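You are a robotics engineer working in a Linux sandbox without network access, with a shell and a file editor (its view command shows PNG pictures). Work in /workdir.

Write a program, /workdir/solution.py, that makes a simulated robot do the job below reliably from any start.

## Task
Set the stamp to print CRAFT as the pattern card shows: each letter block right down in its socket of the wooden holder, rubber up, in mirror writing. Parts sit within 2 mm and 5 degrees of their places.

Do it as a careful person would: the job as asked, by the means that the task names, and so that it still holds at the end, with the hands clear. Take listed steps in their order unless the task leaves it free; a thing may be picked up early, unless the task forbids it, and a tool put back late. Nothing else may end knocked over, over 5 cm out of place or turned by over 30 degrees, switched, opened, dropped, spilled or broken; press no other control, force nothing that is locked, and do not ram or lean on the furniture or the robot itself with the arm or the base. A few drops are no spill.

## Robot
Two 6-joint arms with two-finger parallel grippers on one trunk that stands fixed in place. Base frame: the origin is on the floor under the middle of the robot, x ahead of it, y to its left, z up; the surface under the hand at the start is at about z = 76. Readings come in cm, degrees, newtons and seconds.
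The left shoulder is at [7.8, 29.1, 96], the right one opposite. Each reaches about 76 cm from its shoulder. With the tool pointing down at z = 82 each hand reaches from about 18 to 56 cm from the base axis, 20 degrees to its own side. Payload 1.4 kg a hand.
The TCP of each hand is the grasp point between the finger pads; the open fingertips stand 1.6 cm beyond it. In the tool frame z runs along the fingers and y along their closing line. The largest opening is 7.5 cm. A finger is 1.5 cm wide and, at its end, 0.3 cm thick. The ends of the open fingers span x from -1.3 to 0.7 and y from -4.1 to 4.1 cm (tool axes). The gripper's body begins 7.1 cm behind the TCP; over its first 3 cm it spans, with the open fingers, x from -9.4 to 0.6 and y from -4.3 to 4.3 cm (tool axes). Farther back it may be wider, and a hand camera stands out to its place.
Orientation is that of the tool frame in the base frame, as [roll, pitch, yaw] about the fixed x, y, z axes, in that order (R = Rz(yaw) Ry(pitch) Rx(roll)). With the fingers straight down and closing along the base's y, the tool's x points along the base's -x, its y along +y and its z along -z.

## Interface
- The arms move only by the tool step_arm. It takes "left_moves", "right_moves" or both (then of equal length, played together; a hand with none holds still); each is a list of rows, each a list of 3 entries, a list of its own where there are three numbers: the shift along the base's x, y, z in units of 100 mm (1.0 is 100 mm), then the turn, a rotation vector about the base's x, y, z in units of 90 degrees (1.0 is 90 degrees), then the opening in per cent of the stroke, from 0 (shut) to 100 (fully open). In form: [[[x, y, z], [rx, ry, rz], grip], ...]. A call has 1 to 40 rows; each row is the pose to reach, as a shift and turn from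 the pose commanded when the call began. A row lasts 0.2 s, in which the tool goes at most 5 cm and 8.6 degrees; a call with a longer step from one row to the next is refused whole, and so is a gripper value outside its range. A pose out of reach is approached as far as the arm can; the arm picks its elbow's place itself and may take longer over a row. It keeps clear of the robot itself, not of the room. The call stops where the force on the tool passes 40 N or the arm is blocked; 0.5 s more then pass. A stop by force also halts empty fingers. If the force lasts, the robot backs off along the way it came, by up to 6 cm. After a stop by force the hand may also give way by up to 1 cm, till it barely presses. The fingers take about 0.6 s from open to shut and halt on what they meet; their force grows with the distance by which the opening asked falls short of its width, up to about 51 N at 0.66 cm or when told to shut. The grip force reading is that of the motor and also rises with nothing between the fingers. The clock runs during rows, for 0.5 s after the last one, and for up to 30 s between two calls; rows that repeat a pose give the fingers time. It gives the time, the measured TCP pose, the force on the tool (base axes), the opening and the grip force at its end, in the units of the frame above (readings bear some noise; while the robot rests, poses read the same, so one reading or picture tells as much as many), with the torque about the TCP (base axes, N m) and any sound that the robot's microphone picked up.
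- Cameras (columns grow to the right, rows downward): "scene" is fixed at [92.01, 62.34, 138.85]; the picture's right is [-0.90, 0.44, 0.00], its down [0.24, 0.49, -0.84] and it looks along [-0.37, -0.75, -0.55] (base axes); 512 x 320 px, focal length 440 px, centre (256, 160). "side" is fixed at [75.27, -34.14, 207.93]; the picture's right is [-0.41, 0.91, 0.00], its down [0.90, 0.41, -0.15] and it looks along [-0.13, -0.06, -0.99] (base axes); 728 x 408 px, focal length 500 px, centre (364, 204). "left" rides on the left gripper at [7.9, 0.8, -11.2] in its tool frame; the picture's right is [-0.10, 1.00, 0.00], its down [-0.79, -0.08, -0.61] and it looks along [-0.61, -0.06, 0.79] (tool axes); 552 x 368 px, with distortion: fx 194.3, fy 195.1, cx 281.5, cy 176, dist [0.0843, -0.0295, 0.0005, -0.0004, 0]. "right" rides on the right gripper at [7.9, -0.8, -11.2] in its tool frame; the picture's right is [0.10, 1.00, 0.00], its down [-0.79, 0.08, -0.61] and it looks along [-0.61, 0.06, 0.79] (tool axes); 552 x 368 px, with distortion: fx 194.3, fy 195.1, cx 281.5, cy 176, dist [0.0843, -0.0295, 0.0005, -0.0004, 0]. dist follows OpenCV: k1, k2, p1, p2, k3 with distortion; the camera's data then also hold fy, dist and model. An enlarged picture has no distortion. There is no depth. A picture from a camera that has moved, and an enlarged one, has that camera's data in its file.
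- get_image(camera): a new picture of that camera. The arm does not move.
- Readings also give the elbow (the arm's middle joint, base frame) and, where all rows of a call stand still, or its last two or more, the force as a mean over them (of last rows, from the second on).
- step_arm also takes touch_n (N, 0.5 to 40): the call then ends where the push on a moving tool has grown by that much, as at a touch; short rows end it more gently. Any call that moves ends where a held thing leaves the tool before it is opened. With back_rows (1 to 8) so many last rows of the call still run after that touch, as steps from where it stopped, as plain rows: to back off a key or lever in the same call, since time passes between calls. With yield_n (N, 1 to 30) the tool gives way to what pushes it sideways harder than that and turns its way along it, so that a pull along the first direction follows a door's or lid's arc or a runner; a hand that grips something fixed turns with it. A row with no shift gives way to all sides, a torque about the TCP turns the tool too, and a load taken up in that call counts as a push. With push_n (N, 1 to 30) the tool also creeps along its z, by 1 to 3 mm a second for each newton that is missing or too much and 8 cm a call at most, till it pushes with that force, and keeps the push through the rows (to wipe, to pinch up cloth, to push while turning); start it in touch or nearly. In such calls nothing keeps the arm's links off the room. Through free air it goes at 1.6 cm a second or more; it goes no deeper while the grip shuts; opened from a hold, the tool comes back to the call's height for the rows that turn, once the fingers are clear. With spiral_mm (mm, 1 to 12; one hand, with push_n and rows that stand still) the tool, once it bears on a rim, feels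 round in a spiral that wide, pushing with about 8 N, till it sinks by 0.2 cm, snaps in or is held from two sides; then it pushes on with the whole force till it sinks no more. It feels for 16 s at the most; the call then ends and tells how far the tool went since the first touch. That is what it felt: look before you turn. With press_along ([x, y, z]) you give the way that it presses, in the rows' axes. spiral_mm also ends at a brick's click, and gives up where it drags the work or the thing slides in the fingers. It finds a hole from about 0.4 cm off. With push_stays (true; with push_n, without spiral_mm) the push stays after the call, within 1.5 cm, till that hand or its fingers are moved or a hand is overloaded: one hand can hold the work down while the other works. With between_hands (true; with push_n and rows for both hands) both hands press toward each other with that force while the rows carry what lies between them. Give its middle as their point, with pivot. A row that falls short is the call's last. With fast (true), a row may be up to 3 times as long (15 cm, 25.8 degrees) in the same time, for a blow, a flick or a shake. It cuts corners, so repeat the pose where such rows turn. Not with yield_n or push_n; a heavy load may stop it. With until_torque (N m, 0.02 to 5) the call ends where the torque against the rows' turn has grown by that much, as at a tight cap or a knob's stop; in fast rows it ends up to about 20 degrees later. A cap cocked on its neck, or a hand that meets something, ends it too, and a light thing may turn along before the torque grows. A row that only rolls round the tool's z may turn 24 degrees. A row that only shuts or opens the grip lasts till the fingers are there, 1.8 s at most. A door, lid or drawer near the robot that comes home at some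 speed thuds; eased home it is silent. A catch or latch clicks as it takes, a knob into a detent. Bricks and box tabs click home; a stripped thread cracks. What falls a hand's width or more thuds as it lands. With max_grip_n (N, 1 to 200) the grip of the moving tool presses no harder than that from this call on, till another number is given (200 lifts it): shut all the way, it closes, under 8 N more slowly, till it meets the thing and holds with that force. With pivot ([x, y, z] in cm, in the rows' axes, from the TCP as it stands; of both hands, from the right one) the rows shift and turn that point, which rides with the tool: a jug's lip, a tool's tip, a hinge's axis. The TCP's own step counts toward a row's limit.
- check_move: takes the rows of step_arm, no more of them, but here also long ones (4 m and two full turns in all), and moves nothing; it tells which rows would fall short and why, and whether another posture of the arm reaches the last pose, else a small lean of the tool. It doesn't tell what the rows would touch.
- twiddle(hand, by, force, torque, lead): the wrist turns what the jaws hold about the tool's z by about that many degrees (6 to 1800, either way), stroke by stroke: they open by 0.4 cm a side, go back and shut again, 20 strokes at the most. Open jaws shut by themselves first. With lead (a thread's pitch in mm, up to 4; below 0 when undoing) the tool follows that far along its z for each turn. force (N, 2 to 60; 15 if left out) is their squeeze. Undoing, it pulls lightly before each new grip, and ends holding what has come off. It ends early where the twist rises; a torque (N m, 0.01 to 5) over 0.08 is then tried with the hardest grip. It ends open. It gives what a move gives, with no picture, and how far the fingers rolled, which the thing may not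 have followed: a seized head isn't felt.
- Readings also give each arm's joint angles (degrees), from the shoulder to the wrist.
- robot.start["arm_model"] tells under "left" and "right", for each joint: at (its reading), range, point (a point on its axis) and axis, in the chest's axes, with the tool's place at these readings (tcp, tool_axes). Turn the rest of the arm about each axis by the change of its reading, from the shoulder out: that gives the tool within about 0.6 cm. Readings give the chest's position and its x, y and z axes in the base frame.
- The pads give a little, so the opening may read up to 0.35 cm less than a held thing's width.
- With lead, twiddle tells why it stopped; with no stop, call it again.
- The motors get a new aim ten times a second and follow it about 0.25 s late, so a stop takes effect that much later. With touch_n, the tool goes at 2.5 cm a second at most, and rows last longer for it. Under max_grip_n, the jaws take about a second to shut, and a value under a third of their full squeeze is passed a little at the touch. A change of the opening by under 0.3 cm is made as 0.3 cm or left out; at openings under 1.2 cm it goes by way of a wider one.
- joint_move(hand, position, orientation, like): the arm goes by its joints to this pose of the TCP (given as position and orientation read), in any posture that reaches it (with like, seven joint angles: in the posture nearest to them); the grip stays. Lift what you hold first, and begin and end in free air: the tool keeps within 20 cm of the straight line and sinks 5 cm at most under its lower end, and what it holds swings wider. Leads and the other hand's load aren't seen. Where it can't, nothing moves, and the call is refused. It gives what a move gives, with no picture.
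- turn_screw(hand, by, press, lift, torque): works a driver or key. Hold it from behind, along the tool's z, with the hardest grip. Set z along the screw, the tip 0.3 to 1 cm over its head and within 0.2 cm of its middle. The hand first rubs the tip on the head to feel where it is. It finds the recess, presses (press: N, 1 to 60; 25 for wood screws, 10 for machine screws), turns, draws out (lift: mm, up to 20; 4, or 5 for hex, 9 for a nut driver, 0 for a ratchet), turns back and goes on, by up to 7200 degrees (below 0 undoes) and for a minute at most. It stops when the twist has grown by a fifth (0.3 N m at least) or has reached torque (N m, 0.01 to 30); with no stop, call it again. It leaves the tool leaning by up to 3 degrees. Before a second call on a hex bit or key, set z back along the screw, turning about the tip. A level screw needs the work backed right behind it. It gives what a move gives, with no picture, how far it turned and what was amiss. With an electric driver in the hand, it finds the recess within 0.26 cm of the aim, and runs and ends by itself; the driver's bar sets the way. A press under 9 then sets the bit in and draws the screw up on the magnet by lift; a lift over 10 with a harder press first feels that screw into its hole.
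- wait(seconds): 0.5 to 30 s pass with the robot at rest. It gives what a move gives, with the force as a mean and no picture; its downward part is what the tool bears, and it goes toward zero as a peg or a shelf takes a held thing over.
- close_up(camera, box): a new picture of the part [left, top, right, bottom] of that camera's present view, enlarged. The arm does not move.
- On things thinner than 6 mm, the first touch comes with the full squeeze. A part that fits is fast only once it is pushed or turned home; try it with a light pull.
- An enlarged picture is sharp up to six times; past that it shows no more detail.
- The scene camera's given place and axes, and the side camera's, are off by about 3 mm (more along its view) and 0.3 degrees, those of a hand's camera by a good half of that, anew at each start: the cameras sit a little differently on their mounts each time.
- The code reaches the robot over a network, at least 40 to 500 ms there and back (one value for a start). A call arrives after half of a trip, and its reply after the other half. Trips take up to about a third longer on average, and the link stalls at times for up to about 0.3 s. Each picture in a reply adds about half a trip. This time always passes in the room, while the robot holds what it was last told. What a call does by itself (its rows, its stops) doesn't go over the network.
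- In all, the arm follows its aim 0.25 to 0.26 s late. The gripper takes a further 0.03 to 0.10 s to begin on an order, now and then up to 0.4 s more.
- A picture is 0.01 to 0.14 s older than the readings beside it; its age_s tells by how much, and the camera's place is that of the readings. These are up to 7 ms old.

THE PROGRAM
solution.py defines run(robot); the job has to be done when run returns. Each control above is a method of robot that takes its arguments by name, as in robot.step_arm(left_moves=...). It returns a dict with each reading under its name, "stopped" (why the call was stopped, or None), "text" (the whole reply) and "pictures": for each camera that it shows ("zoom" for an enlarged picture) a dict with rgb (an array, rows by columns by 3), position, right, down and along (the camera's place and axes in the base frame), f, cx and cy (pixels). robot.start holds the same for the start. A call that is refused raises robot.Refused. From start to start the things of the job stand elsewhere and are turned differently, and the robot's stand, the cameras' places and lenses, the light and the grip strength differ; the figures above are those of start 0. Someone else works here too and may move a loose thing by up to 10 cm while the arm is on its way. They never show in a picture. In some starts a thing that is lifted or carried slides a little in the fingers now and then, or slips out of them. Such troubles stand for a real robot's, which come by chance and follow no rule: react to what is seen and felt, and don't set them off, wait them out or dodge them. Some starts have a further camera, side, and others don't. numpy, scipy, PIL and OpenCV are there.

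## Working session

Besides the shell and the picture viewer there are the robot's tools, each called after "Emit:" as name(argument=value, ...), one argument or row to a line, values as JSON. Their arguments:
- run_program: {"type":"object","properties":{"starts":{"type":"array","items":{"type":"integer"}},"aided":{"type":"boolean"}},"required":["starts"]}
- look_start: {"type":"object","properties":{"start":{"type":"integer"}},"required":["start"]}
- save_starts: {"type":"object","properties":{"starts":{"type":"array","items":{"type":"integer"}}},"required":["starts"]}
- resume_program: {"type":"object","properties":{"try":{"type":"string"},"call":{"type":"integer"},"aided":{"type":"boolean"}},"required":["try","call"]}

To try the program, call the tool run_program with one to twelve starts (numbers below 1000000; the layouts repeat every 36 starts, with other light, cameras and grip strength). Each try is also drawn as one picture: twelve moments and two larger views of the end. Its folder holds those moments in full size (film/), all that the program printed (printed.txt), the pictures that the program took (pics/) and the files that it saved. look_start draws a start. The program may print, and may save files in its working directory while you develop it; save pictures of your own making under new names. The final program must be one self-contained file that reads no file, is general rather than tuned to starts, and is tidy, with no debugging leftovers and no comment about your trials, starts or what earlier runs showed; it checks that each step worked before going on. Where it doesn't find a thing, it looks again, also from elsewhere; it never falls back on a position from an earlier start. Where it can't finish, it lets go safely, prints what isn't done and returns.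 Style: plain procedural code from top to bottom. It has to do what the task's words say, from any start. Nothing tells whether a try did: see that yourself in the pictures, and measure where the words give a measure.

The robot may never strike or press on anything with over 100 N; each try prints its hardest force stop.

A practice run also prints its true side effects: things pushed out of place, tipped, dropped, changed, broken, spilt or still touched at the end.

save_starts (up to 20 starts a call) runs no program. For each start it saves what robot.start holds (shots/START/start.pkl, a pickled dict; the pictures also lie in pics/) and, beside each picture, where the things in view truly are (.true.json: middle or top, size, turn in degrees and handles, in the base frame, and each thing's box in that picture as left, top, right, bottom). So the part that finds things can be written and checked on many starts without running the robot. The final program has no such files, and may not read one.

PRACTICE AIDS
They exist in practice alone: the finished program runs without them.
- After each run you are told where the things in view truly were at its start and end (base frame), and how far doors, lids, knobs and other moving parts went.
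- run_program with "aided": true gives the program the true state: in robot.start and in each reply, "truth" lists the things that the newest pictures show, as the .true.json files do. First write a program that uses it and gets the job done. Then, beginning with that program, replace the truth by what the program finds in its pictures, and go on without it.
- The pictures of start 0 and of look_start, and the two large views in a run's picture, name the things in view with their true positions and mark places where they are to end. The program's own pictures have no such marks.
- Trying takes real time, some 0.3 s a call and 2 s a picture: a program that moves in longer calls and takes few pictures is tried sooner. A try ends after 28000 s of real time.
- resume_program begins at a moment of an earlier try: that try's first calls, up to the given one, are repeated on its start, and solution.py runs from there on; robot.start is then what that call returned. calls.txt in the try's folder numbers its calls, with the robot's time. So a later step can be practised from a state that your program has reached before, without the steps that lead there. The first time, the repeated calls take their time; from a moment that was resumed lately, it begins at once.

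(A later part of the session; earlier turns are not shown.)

Emit:
run_program(
  starts=[7201,7204,7207,7210,7213,7216,7219,7222,7225,7228,7231,7234],
)

```text
start 7201: the program ran to its end; ended at 582 s after 393 calls; force stops 0; side effects: none; picture: runs/027_start7201/film.png
truly, at the start (base frame, cm): stamp holder middle [50.4, -19.9, 77.5], turned -117.0 degrees; red letter block middle [38.7, -7.3, 77.5], turned -99.0 degrees; yellow letter block middle [62.2, -16.3, 77.5], turned -95.0 degrees; blue letter block middle [68.0, 8.6, 77.5], turned -10.0 degrees; green letter block middle [38.5, 6.9, 77.5], turned 25.0 degrees; orange letter block middle [51.8, 2.9, 78.3], turned -101.0 degrees; stamp pattern card middle [47.7, -44.5, 81.5], turned -96.0 degrees; white letter block middle [45.6, 0.8, 78.3], turned -87.0 degrees; purple letter block middle [51.4, -2.0, 78.3], turned -3.0 degrees; letter board middle [48.6, 0.6, 76.4], turned -93.0 degrees; felt pen middle [62.3, 19.4, 76.6], turned -174.0 degrees; folded paper strip middle [71.0, -20.2, 76.4], its own corners [[60.2, -22.4, 76.0], [75.5, -21.1, 76.2], [78.9, -17.9, 76.3], [60.2, -19.6, 76.1]], 94% lying open
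truly, at the end (base frame, cm): stamp holder middle [49.9, -20.8, 77.5], turned -115.0 degrees; red letter block middle [47.6, -25.8, 79.5], turned -115.0 degrees; yellow letter block middle [48.7, -23.3, 79.5], turned -115.0 degrees; blue letter block middle [49.9, -20.8, 79.5], turned -115.0 degrees; green letter block middle [51.1, -18.4, 79.5], turned -115.0 degrees; orange letter block middle [52.2, -15.9, 79.5], turned -115.0 degrees; stamp pattern card middle [47.7, -44.5, 81.5], turned -96.0 degrees
truly, parts that move: peg's sprung half turns from 0 (shut) to 14 (open) degrees: -0 at the start, -0 to -0 on the way, -0 at the end
The stamp is set to print CRAFT.

start 7204: the program ran to its end; ended at 633 s after 389 calls; force stops 0; side effects: none; picture: runs/027_start7204/film.png
truly, at the start (base frame, cm): stamp holder middle [36.5, -19.6, 77.5], turned -100.0 degrees; red letter block middle [25.8, -18.9, 77.5], turned 120.0 degrees; yellow letter block middle [46.0, -12.2, 77.5], turned 82.0 degrees; blue letter block middle [42.5, 8.7, 78.3], turned -89.0 degrees; green letter block middle [27.5, 4.2, 77.5], turned 120.0 degrees; orange letter block middle [42.3, 3.9, 78.3], turned -101.0 degrees; stamp pattern card middle [40.4, -41.1, 81.5], turned -111.0 degrees; purple letter block middle [41.8, -1.0, 78.3], turned -3.0 degrees; white letter block middle [36.1, 1.9, 78.3], turned -87.0 degrees; felt pen middle [53.4, 20.2, 76.6], turned -176.0 degrees; letter board middle [39.1, 1.7, 76.4], turned -93.0 degrees; folded paper strip middle [60.4, -19.7, 76.4], its own corners [[49.5, -21.4, 76.0], [64.9, -20.8, 76.2], [68.3, -17.7, 76.3], [49.7, -18.7, 76.1]], 94% lying open; pen cap middle [53.8, 14.8, 76.6], turned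 -176.0 degrees; glue cap middle [56.9, -53.3, 83.4], turned -95.0 degrees; paper strip middle [63.2, -36.4, 76.1], its own corners [[73.5, -25.5, 76.1], [51.4, -45.4, 76.1], [53.0, -47.4, 76.1], [75.2, -27.4, 76.1]], 100% lying open; glue stick middle [56.9, -53.3, 80.3], turned -95.0 degrees
truly, at the end (base frame, cm): stamp holder middle [35.6, -20.7, 77.5], turned -100.0 degrees; red letter block middle [34.6, -26.1, 79.5], turned -100.0 degrees; yellow letter block middle [35.1, -23.4, 79.5], turned -100.0 degrees; blue letter block middle [35.6, -20.7, 79.5], turned -100.0 degrees; green letter block middle [36.1, -18.0, 79.5], turned -100.0 degrees; orange letter block middle [36.5, -15.3, 79.5], turned -100.0 degrees; stamp pattern card middle [40.4, -41.1, 81.5], turned -111.0 degrees; glue cap middle [56.9, -53.3, 83.4], turned -95.0 degrees; glue stick middle [56.9, -53.3, 80.3], turned -95.0 degrees; paper circle middle [49.7, -60.7, 76.0], its own corners [[48.0, -58.6, 76.0], [47.7, -62.4, 76.0], [51.5, -62.8, 76.0], [51.8, -59.0, 76.0]], 100% lying open; felt pen middle [53.4, 20.2, 76.6], turned -176.0 degrees; white letter block middle [36.1, 1.9, 78.3], turned -87.0 degrees; pen cap middle [53.8, 14.8, 76.6], turned -176.0 degrees; paper strip middle [63.2, -36.4, 76.1], its own corners [[73.5, -25.5, 76.1], [51.4, -45.4, 76.1], [53.0, -47.4, 76.1], [75.2, -27.4, 76.1]], 100% lying open
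truly, parts that move: glue stick knob turns from 0 (shut) to 360 (open) degrees: -0 at the start, -0 to -0 on the way, -0 at the end; peg's sprung half turns from 0 (shut) to 14 (open) degrees: -0 at the start, -0 to -0 on the way, -0 at the end
The stamp is set to print CRAFT.

start 7207: the program ran to its end; ended at 496 s after 344 calls; force stops 0; side effects: none; picture: runs/027_start7207/film.png
truly, at the start (base frame, cm): stamp holder middle [45.8, -5.6, 77.5], turned -87.0 degrees; red letter block middle [29.4, -2.5, 77.5], turned -142.0 degrees; yellow letter block middle [53.4, -2.6, 77.5], turned -122.0 degrees; blue letter block middle [42.4, 25.2, 78.3], turned -12.0 degrees; green letter block middle [38.4, 20.1, 78.3], turned 163.0 degrees; orange letter block middle [46.7, 18.1, 78.3], turned -97.0 degrees; stamp pattern card middle [40.6, -31.1, 81.5], turned -79.0 degrees; white letter block middle [40.6, 15.7, 78.3], turned -83.0 degrees; purple letter block middle [46.5, 13.2, 78.3], turned 1.0 degrees; felt pen middle [56.6, 33.4, 76.6], turned -172.0 degrees; letter board middle [43.6, 15.7, 76.4], turned -89.0 degrees; pen cap middle [57.4, 28.0, 76.6], turned -172.0 degrees; folded paper strip middle [66.6, -5.9, 76.4], its own corners [[55.9, -8.4, 76.0], [71.1, -6.6, 76.2], [74.4, -3.3, 76.3], [55.8, -5.7, 76.1]], 94% lying open
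truly, at the end (base frame, cm): stamp holder middle [45.5, -6.7, 77.5], turned -86.0 degrees; red letter block middle [45.9, -12.2, 79.5], turned -86.0 degrees; yellow letter block middle [45.6, -9.5, 79.5], turned -86.0 degrees; blue letter block middle [45.5, -6.7, 79.5], turned -86.0 degrees; green letter block middle [45.3, -4.0, 79.5], turned -86.0 degrees; orange letter block middle [45.0, -1.3, 79.5], turned -86.0 degrees; stamp pattern card middle [40.6, -31.1, 81.5], turned -79.0 degrees; white letter block middle [40.6, 15.7, 78.3], turned -83.0 degrees; letter board middle [43.6, 15.7, 76.4], turned -89.0 degrees; felt pen middle [56.6, 33.4, 76.6], turned -172.0 degrees; purple letter block middle [46.5, 13.2, 78.3], turned 1.0 degrees; pen cap middle [57.4, 28.0, 76.6], turned -172.0 degrees; paper circle middle [59.0, -47.6, 76.0], its own corners [[57.2, -45.6, 76.0], [57.1, -49.4, 76.0], [60.9, -49.5, 76.0], [61.0, -45.7, 76.0]], 100% lying open; glue cap middle [65.7, -39.7, 83.4], turned -91.0 degrees; glue stick middle [65.7, -39.7, 80.3], turned -91.0 degrees
truly, parts that move: peg's sprung half turns from 0 (shut) to 14 (open) degrees: -0 at the start, -0 to -0 on the way, -0 at the end
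The stamp is set to print CRAFT.

start 7210: the program ran to its end; ended at 729 s after 399 calls; force stops 0; side effects: none; picture: runs/027_start7210/film.png
truly, at the start (base frame, cm): stamp holder middle [43.8, -14.2, 77.5], turned -70.0 degrees; red letter block middle [33.4, -14.2, 77.5], turned -112.0 degrees; yellow letter block middle [50.3, 0.6, 77.9], turned -98.0 degrees; blue letter block middle [29.8, 11.2, 77.5], turned 108.0 degrees; green letter block middle [39.3, 22.8, 77.5], turned -126.0 degrees; orange letter block middle [44.7, 10.2, 78.3], turned -93.0 degrees; white letter block middle [38.8, 7.2, 78.3], turned -79.0 degrees; purple letter block middle [44.9, 5.3, 78.3], turned 5.0 degrees; stamp pattern card middle [49.1, -37.7, 81.5], turned -118.0 degrees; letter board middle [41.8, 7.5, 76.4], turned -85.0 degrees; felt pen middle [52.7, 28.0, 76.6], turned -166.0 degrees; lamp head middle [65.9, 55.2, 106.1], turned to 27.6 degrees (shut -20.0, open 70.0); folded paper strip middle [66.9, -9.9, 76.4], its own corners [[56.6, -13.6, 76.0], [71.5, -10.1, 76.2], [74.4, -6.5, 76.3], [56.2, -10.9, 76.1]], 94% lying open; pen cap middle [54.1, 22.8, 76.6], turned -166.0 degrees; lamp switch middle [63.9, 51.2, 78.7], turned to 12.0 degrees (shut -12.0, open 12.0)
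truly, at the end (base frame, cm): stamp holder middle [43.6, -14.9, 77.5], turned -69.0 degrees; red letter block middle [45.5, -20.1, 79.5], turned -69.0 degrees; yellow letter block middle [44.5, -17.5, 79.5], turned -69.0 degrees; blue letter block middle [43.6, -14.9, 79.5], turned -69.0 degrees; green letter block middle [42.6, -12.4, 79.5], turned -69.0 degrees; orange letter block middle [41.6, -9.8, 79.5], turned -69.0 degrees; stamp pattern card middle [49.1, -37.7, 81.5], turned -118.0 degrees; felt pen middle [52.7, 28.0, 76.6], turned -166.0 degrees; white letter block middle [38.9, 7.2, 78.3], turned -79.0 degrees; pen cap middle [54.1, 22.8, 76.6], turned -166.0 degrees; letter board middle [41.9, 7.5, 76.4], turned -85.0 degrees; purple letter block middle [45.0, 5.2, 78.3], turned 5.0 degrees
truly, parts that move: lamp head turns from -20 (shut) to 70 (open) degrees: 27.6 at the start, 27.6 to 27.6 on the way, 27.6 at the end; lamp switch turns from -12 (shut) to 12 (open) degrees: 12 at the start, 12 to 12 on the way, 12 at the end; glue stick knob turns from 0 (shut) to 360 (open) degrees: -0 at the start, -0 to -0 on the way, -0 at the end; peg's sprung half turns from 0 (shut) to 14 (open) degrees: -0 at the start, -0 to -0 on the way, -0 at the end
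Trouble: block T is not between the fingers.
The stamp is set to print CRAFT.

start 7213: the program ran to its end; ended at 773 s after 467 calls; force stops 0; side effects: none; picture: runs/027_start7213/film.png
truly, at the start (base frame, cm): stamp holder middle [50.7, -8.9, 77.5], turned -93.0 degrees; red letter block middle [42.6, 1.1, 77.5], turned 155.0 degrees; yellow letter block middle [50.2, 6.7, 78.3], turned -160.0 degrees; blue letter block middle [63.6, 21.3, 77.5], turned -28.0 degrees; green letter block middle [38.4, 11.6, 77.5], turned 133.0 degrees; orange letter block middle [54.3, 17.0, 78.3], turned -98.0 degrees; white letter block middle [48.2, 14.6, 78.3], turned -84.0 degrees; letter board middle [51.2, 14.6, 76.4], turned -90.0 degrees; purple letter block middle [54.1, 12.1, 78.3], turned 0.0 degrees; stamp pattern card middle [51.6, -32.0, 81.5], turned -124.0 degrees; pen cap middle [64.9, 27.7, 76.6], turned -171.0 degrees
truly, at the end (base frame, cm): stamp holder middle [50.2, -9.7, 77.5], turned -91.0 degrees; red letter block middle [50.1, -15.2, 79.5], turned -91.0 degrees; yellow letter block middle [50.1, -12.4, 79.5], turned -91.0 degrees; blue letter block middle [50.2, -9.7, 79.5], turned -91.0 degrees; green letter block middle [50.3, -6.9, 79.5], turned -91.0 degrees; orange letter block middle [50.3, -4.2, 79.5], turned -91.0 degrees; stamp pattern card middle [51.6, -32.0, 81.5], turned -124.0 degrees; white letter block middle [48.2, 14.6, 78.3], turned -84.0 degrees; letter board middle [51.2, 14.6, 76.4], turned -90.0 degrees; purple letter block middle [54.1, 12.1, 78.3], turned 0.0 degrees; felt pen middle [64.1, 33.0, 76.6], turned -171.0 degrees
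truly, parts that move: glue stick knob turns from 0 (shut) to 360 (open) degrees: -0 at the start, -0 to -0 on the way, -0 at the end; peg's sprung half turns from 0 (shut) to 14 (open) degrees: -0 at the start, -0 to -0 on the way, -0 at the end
The stamp is set to print CRAFT.

start 7216: the program ran to its end; ended at 604 s after 397 calls; force stops 0; side effects: none; picture: runs/027_start7216/film.png
truly, at the start (base frame, cm): stamp holder middle [50.0, -22.0, 77.5], turned -84.0 degrees; red letter block middle [32.7, -8.4, 77.5], turned -35.0 degrees; yellow letter block middle [48.0, -13.0, 77.1], turned 139.0 degrees; blue letter block middle [59.7, 6.3, 77.5], turned -134.0 degrees; green letter block middle [49.0, 14.8, 77.5], turned -91.0 degrees; orange letter block middle [51.1, 1.5, 78.3], turned -101.0 degrees; stamp pattern card middle [47.1, -44.3, 81.5], turned -113.0 degrees; white letter block middle [44.9, -0.5, 78.3], turned -87.0 degrees; purple letter block middle [50.6, -3.4, 78.3], turned -3.0 degrees; letter board middle [47.8, -0.7, 76.4], turned -93.0 degrees; felt pen middle [61.6, 18.0, 76.6], turned -174.0 degrees
truly, at the end (base frame, cm): stamp holder middle [49.8, -22.8, 77.5], turned -81.0 degrees; red letter block middle [50.6, -28.2, 79.5], turned -81.0 degrees; yellow letter block middle [50.2, -25.5, 79.5], turned -81.0 degrees; blue letter block middle [49.8, -22.8, 79.5], turned -81.0 degrees; green letter block middle [49.4, -20.1, 79.5], turned -81.0 degrees; orange letter block middle [48.9, -17.4, 79.5], turned -81.0 degrees; stamp pattern card middle [47.1, -44.3, 81.5], turned -113.0 degrees
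truly, parts that move: peg's sprung half turns from 0 (shut) to 14 (open) degrees: -0 at the start, -0 to -0 on the way, -0 at the end
The stamp is set to print CRAFT.

start 7219: the program ran to its end; ended at 720 s after 418 calls; force stops 0; side effects: none; picture: runs/027_start7219/film.png
truly, at the start (base frame, cm): stamp holder middle [46.4, -18.9, 77.5], turned -89.0 degrees; red letter block middle [48.2, -8.5, 77.4], turned 6.0 degrees; yellow letter block middle [60.3, -10.1, 77.5], turned -111.0 degrees; blue letter block middle [52.2, 11.9, 77.5], turned 145.0 degrees; green letter block middle [38.2, 8.6, 78.3], turned -176.0 degrees; orange letter block middle [44.4, 6.8, 78.3], turned -91.0 degrees; stamp pattern card middle [47.9, -40.7, 81.5], turned -91.0 degrees; white letter block middle [38.7, 3.6, 78.3], turned -77.0 degrees; purple letter block middle [44.8, 1.9, 78.3], turned 7.0 degrees; letter board middle [41.7, 4.0, 76.4], turned -83.0 degrees; felt pen middle [53.3, 23.0, 76.6], turned -168.0 degrees; lamp head middle [67.6, 49.6, 106.1], turned to 27.6 degrees (shut -20.0, open 70.0); folded paper strip middle [65.8, -15.5, 76.4], its own corners [[55.3, -18.7, 76.0], [70.4, -15.9, 76.2], [73.4, -12.4, 76.3], [55.1, -16.0, 76.1]], 94% lying open; pen cap middle [54.4, 17.7, 76.6], turned -168.0 degrees; lamp switch middle [65.5, 45.8, 78.7], turned to 12.0 degrees (shut -12.0, open 12.0); work lamp middle [67.6, 49.4, 91.1], turned -77.0 degrees
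truly, at the end (base frame, cm): stamp holder middle [45.9, -19.7, 77.5], turned -89.0 degrees; red letter block middle [46.1, -25.2, 79.5], turned -89.0 degrees; yellow letter block middle [46.0, -22.4, 79.5], turned -89.0 degrees; blue letter block middle [46.0, -19.7, 79.5], turned -89.0 degrees; green letter block middle [45.8, -17.0, 79.5], turned -88.0 degrees; orange letter block middle [45.8, -14.2, 79.5], turned -89.0 degrees; stamp pattern card middle [47.9, -40.7, 81.5], turned -91.0 degrees; felt pen middle [53.3, 23.0, 76.6], turned -168.0 degrees; pen cap middle [54.4, 17.7, 76.6], turned -168.0 degrees; white letter block middle [38.7, 3.6, 78.3], turned -77.0 degrees; lamp head middle [67.6, 49.6, 106.1], turned to 27.6 degrees (shut -20.0, open 70.0); letter board middle [41.7, 4.0, 76.4], turned -83.0 degrees
truly, parts that move: lamp head turns from -20 (shut) to 70 (open) degrees: 27.6 at the start, 27.6 to 27.6 on the way, 27.6 at the end; lamp switch turns from -12 (shut) to 12 (open) degrees: 12 at the start, 12 to 12 on the way, 12 at the end; peg's sprung half turns from 0 (shut) to 14 (open) degrees: -0 at the start, -0 to -0 on the way, -0 at the end
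The stamp is set to print CRAFT.

start 7222: the program ran to its end; ended at 556 s after 347 calls; force stops 0; side effects: none; picture: runs/027_start7222/film.png
truly, at the start (base frame, cm): stamp holder middle [41.3, -22.6, 77.5], turned -88.0 degrees; red letter block middle [32.3, -16.4, 77.5], turned -163.0 degrees; yellow letter block middle [61.4, -11.5, 77.5], turned 44.0 degrees; blue letter block middle [51.6, 5.2, 77.5], turned -72.0 degrees; green letter block middle [38.9, 8.0, 78.3], turned 162.0 degrees; orange letter block middle [42.1, 2.6, 78.3], turned -96.0 degrees; purple letter block middle [42.1, -2.3, 78.3], turned 2.0 degrees; white letter block middle [36.1, 0.0, 78.3], turned -82.0 degrees; stamp pattern card middle [38.3, -44.4, 81.5], turned -112.0 degrees; letter board middle [39.1, 0.1, 76.4], turned -88.0 degrees; felt pen middle [51.2, 19.1, 76.6], turned -169.0 degrees; folded paper strip middle [63.6, -19.5, 76.4], its own corners [[53.1, -22.6, 76.0], [68.2, -19.9, 76.2], [71.2, -16.5, 76.3], [52.8, -19.9, 76.1]], 94% lying open; lamp head middle [65.8, 45.6, 106.1], turned to 27.6 degrees (shut -20.0, open 70.0); lamp switch middle [63.6, 41.8, 78.7], turned to 12.0 degrees (shut -12.0, open 12.0); work lamp middle [65.7, 45.4, 91.1], turned -77.0 degrees; pen cap middle [52.4, 13.8, 76.6], turned -169.0 degrees
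truly, at the end (base frame, cm): stamp holder middle [40.7, -23.8, 77.5], turned -88.0 degrees; red letter block middle [40.8, -29.2, 79.5], turned -88.0 degrees; yellow letter block middle [40.7, -26.5, 79.5], turned -88.0 degrees; blue letter block middle [40.6, -23.8, 79.5], turned -88.0 degrees; green letter block middle [40.6, -21.1, 79.5], turned -88.0 degrees; orange letter block middle [40.5, -18.3, 79.5], turned -88.0 degrees; stamp pattern card middle [38.3, -44.4, 81.5], turned -112.0 degrees; felt pen middle [51.2, 19.1, 76.6], turned -169.0 degrees; lamp head middle [65.8, 45.6, 106.1], turned to 27.6 degrees (shut -20.0, open 70.0); pen cap middle [52.4, 13.8, 76.6], turned -169.0 degrees; glue cap middle [64.7, -53.3, 83.4], turned -87.0 degrees; purple letter block middle [42.1, -2.3, 78.3], turned 2.0 degrees; white letter block middle [36.1, 0.0, 78.3], turned -82.0 degrees
truly, parts that move: lamp head turns from -20 (shut) to 70 (open) degrees: 27.6 at the start, 27.6 to 27.6 on the way, 27.6 at the end; lamp switch turns from -12 (shut) to 12 (open) degrees: 12 at the start, 12 to 12 on the way, 12 at the end; peg's sprung half turns from 0 (shut) to 14 (open) degrees: -0 at the start, -0 to -0 on the way, -0 at the end
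The stamp is set to print CRAFT.

start 7225: the program ran to its end; ended at 538 s after 360 calls; force stops 0; side effects: none; picture: runs/027_start7225/film.png
truly, at the start (base frame, cm): stamp holder middle [35.0, -18.3, 77.5], turned -90.0 degrees; red letter block middle [36.8, -4.1, 78.3], turned -160.0 degrees; yellow letter block middle [42.0, -10.6, 77.5], turned -48.0 degrees; blue letter block middle [52.7, 13.3, 77.5], turned -38.0 degrees; green letter block middle [25.3, -4.4, 77.5], turned 29.0 degrees; orange letter block middle [38.8, 7.4, 78.3], turned -88.0 degrees; stamp pattern card middle [43.0, -38.7, 81.5], turned -139.0 degrees; felt pen middle [47.4, 24.3, 76.6], turned -167.0 degrees; pen cap middle [48.6, 19.1, 76.6], turned -167.0 degrees; lamp head middle [60.9, 51.3, 106.1], turned to 27.6 degrees (shut -20.0, open 70.0); lamp switch middle [58.9, 47.4, 78.7], turned to 12.0 degrees (shut -12.0, open 12.0); glue cap middle [63.4, -47.5, 83.4], turned -85.0 degrees; peg's sprung half middle [58.0, 22.7, 77.1], turned to -0.0 degrees (shut 0.0, open 14.0); glue stick middle [63.4, -47.5, 80.3], turned -85.0 degrees; work lamp middle [60.9, 51.1, 91.1], turned -75.0 degrees; clothes peg middle [57.7, 23.3, 76.4], turned -65.0 degrees
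truly, at the end (base frame, cm): stamp holder middle [34.2, -19.4, 77.5], turned -91.0 degrees; red letter block middle [34.1, -24.9, 79.5], turned -91.0 degrees; yellow letter block middle [34.1, -22.1, 79.5], turned -91.0 degrees; blue letter block middle [34.2, -19.4, 79.5], turned -91.0 degrees; green letter block middle [34.2, -16.7, 79.5], turned -91.0 degrees; orange letter block middle [34.2, -13.9, 79.5], turned -91.0 degrees; stamp pattern card middle [43.0, -38.7, 81.5], turned -139.0 degrees; felt pen middle [47.4, 24.3, 76.6], turned -167.0 degrees; pen cap middle [48.6, 19.1, 76.6], turned -167.0 degrees; lamp head middle [60.9, 51.3, 106.1], turned to 27.6 degrees (shut -20.0, open 70.0); white letter block middle [33.2, 4.0, 78.3], turned -74.0 degrees; lamp switch middle [58.9, 47.4, 78.7], turned to 12.0 degrees (shut -12.0, open 12.0); letter board middle [36.2, 4.5, 76.4], turned -80.0 degrees; glue cap middle [63.4, -47.5, 83.4], turned -85.0 degrees; peg's sprung half middle [58.0, 22.7, 77.1], turned to -0.0 degrees (shut 0.0, open 14.0); clothes peg middle [57.7, 23.3, 76.4], turned -65.0 degrees
truly, parts that move: lamp head turns from -20 (shut) to 70 (open) degrees: 27.6 at the start, 27.6 to 27.6 on the way, 27.6 at the end; lamp switch turns from -12 (shut) to 12 (open) degrees: 12 at the start, 12 to 12 on the way, 12 at the end; peg's sprung half turns from 0 (shut) to 14 (open) degrees: -0 at the start, -0 to -0 on the way, -0 at the end; glue stick knob turns from 0 (shut) to 360 (open) degrees: -0 at the start, -0 to -0 on the way, -0 at the end
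The stamp is set to print CRAFT.

start 7228: the program ran to its end; ended at 575 s after 364 calls; force stops 0; side effects: none; picture: runs/027_start7228/film.png
truly, at the start (base frame, cm): stamp holder middle [40.0, -13.4, 77.5], turned -89.0 degrees; red letter block middle [48.9, -11.1, 77.5], turned -59.0 degrees; yellow letter block middle [54.6, -8.7, 77.5], turned -178.0 degrees; blue letter block middle [49.7, 21.9, 77.5], turned -126.0 degrees; green letter block middle [31.3, 10.4, 77.5], turned 98.0 degrees; orange letter block middle [46.5, 10.0, 78.3], turned -101.0 degrees; stamp pattern card middle [43.1, -36.1, 81.5], turned -109.0 degrees; purple letter block middle [46.0, 5.2, 78.3], turned -3.0 degrees; white letter block middle [40.2, 8.0, 78.3], turned -87.0 degrees; felt pen middle [57.0, 26.5, 76.6], turned -174.0 degrees; glue cap middle [63.5, -46.8, 83.4], turned -93.0 degrees; folded paper strip middle [65.6, -13.1, 76.4], its own corners [[54.8, -15.2, 76.0], [70.1, -13.9, 76.2], [73.4, -10.8, 76.3], [54.8, -12.5, 76.1]], 94% lying open; letter board middle [43.2, 7.8, 76.4], turned -93.0 degrees; glue stick middle [63.5, -46.8, 80.3], turned -93.0 degrees; paper strip middle [69.1, -29.6, 76.1], its own corners [[78.9, -18.3, 76.1], [57.7, -39.1, 76.1], [59.4, -41.0, 76.1], [80.6, -20.1, 76.1]], 100% lying open; pen cap middle [57.6, 21.1, 76.6], turned -174.0 degrees
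truly, at the end (base frame, cm): stamp holder middle [39.4, -14.4, 77.5], turned -90.0 degrees; red letter block middle [39.4, -19.9, 79.5], turned -90.0 degrees; yellow letter block middle [39.4, -17.2, 79.5], turned -90.0 degrees; blue letter block middle [39.4, -14.5, 79.5], turned -90.0 degrees; green letter block middle [39.4, -11.7, 79.5], turned -90.0 degrees; orange letter block middle [39.3, -8.9, 79.5], turned -90.0 degrees; stamp pattern card middle [43.1, -36.1, 81.5], turned -109.0 degrees; white letter block middle [40.2, 8.0, 78.3], turned -87.0 degrees; felt pen middle [57.0, 26.5, 76.6], turned -174.0 degrees; glue cap middle [63.5, -46.8, 83.4], turned -93.0 degrees; paper circle middle [56.6, -54.4, 76.0], its own corners [[54.8, -52.5, 76.0], [54.6, -56.3, 76.0], [58.4, -56.4, 76.0], [58.6, -52.6, 76.0]], 100% lying open; letter board middle [43.2, 7.8, 76.4], turned -93.0 degrees; glue stick middle [63.5, -46.8, 80.3], turned -93.0 degrees; pen cap middle [57.6, 21.1, 76.6], turned -174.0 degrees
truly, parts that move: glue stick knob turns from 0 (shut) to 360 (open) degrees: -0 at the start, -0 to -0 on the way, -0 at the end; peg's sprung half turns from 0 (shut) to 14 (open) degrees: -0 at the start, -0 to -0 on the way, -0 at the end; peg's sprung half turns from 0 (shut) to 14 (open) degrees: -0 at the start, -0 to -0 on the way, -0 at the end; peg's sprung half turns from 0 (shut) to 14 (open) degrees: -0 at the start, -0 to -0 on the way, -0 at the end; lamp switch turns from -12 (shut) to 12 (open) degrees: 12 at the start, 12 to 12 on the way, 12 at the end
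The stamp is set to print CRAFT.

start 7231: the program ran to its end; ended at 727 s after 446 calls; force stops 0; side effects: none; picture: runs/027_start7231/film.png
truly, at the start (base frame, cm): stamp holder middle [52.9, -15.2, 77.5], turned -68.0 degrees; red letter block middle [42.5, -14.4, 77.5], turned 114.0 degrees; yellow letter block middle [68.2, -7.1, 77.5], turned -161.0 degrees; blue letter block middle [51.9, 21.2, 77.5], turned -27.0 degrees; green letter block middle [38.6, 1.9, 77.5], turned 63.0 degrees; orange letter block middle [54.2, 6.8, 78.3], turned -100.0 degrees; stamp pattern card middle [48.0, -37.3, 81.5], turned -127.0 degrees; white letter block middle [48.0, 4.6, 78.3], turned -86.0 degrees; purple letter block middle [53.8, 1.9, 78.3], turned -2.0 degrees; letter board middle [51.0, 4.5, 76.4], turned -92.0 degrees
truly, at the end (base frame, cm): stamp holder middle [53.0, -16.2, 77.5], turned -67.0 degrees; red letter block middle [55.1, -21.2, 79.5], turned -67.0 degrees; yellow letter block middle [54.0, -18.7, 79.5], turned -67.0 degrees; blue letter block middle [53.0, -16.1, 79.5], turned -67.0 degrees; green letter block middle [51.9, -13.7, 79.5], turned -67.0 degrees; orange letter block middle [50.8, -11.1, 79.5], turned -67.0 degrees; stamp pattern card middle [48.0, -37.3, 81.5], turned -127.0 degrees
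truly, parts that move: peg's sprung half turns from 0 (shut) to 14 (open) degrees: -0 at the start, -0 to -0 on the way, -0 at the end; peg's sprung half turns from 0 (shut) to 14 (open) degrees: -0 at the start, -0 to -0 on the way, -0 at the end; peg's sprung half turns from 0 (shut) to 14 (open) degrees: -0 at the start, -0 to -0 on the way, -0 at the end
Trouble: the fingers don't get round block R.
The stamp is set to print CRAFT.

start 7234: the program ran to its end; ended at 563 s after 361 calls; force stops 0; side effects: none; picture: runs/027_start7234/film.png
truly, at the start (base frame, cm): stamp holder middle [52.1, -19.1, 77.5], turned -103.0 degrees; red letter block middle [34.1, 3.9, 77.5], turned -18.0 degrees; yellow letter block middle [45.2, -7.0, 78.3], turned -176.0 degrees; blue letter block middle [54.7, 17.2, 77.5], turned -10.0 degrees; green letter block middle [44.0, 11.5, 78.3], turned 25.0 degrees; orange letter block middle [50.0, 4.0, 78.3], turned -99.0 degrees; stamp pattern card middle [48.7, -39.8, 81.5], turned -123.0 degrees; white letter block middle [43.8, 1.7, 78.3], turned -85.0 degrees; purple letter block middle [49.7, -0.9, 78.3], turned -1.0 degrees; letter board middle [46.8, 1.7, 76.4], turned -91.0 degrees; felt pen middle [59.7, 22.1, 76.6], turned -169.0 degrees; folded paper strip middle [71.7, -16.5, 76.4], its own corners [[61.1, -19.6, 76.0], [76.3, -17.0, 76.2], [79.3, -13.6, 76.3], [60.9, -16.9, 76.1]], 94% lying open
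truly, at the end (base frame, cm): stamp holder middle [51.6, -19.8, 77.5], turned -100.0 degrees; red letter block middle [50.6, -25.2, 79.5], turned -101.0 degrees; yellow letter block middle [51.1, -22.5, 79.5], turned -100.0 degrees; blue letter block middle [51.6, -19.8, 79.5], turned -100.0 degrees; green letter block middle [52.1, -17.1, 79.5], turned -100.0 degrees; orange letter block middle [52.6, -14.4, 79.5], turned -100.0 degrees; stamp pattern card middle [48.7, -39.8, 81.5], turned -123.0 degrees; felt pen middle [59.7, 22.1, 76.6], turned -169.0 degrees
truly, parts that move: peg's sprung half turns from 0 (shut) to 14 (open) degrees: -0 at the start, -0 to -0 on the way, -0 at the end; peg's sprung half turns from 0 (shut) to 14 (open) degrees: -0 at the start, -0 to -0 on the way, -0 at the end; peg's sprung half turns from 0 (shut) to 14 (open) degrees: -0 at the start, -0 to -0 on the way, -0 at the end
The stamp is set to print CRAFT.
```

```bash
cd /workdir && cp solution.py out/final2.py && rm -rf src_final2 && cp -r src src_final2 && python3 - <<'E'
import glob,json,cv2,numpy as np
def sheet(run,lo,hi,out):
    fs=sorted(glob.glob(f'runs/{run}/pics/*_zoom.png'))
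    fs=fs[int(lo*len(fs)):int(hi*len(fs))]
    ims=[]
    for f in fs:
        im=cv2.resize(cv2.imread(f),(180,120)); cv2.putText(im,f.split('/')[-1][:3],(3,14),0,0.5,(0,255,255),1); ims.append(im)
    while len(ims)%10: ims.append(np.zeros_like(ims[0]))
    cv2.imwrite(out,np.vstack([np.hstack(ims[i:i+10]) for i in range(0,len(ims),10)]))
sheet('027_start7210',0.68,0.95,'out/m7210.png')
sheet('027_start7231',0.22,0.5,'out/m7231.png')
E
```

```text
(no output)
```

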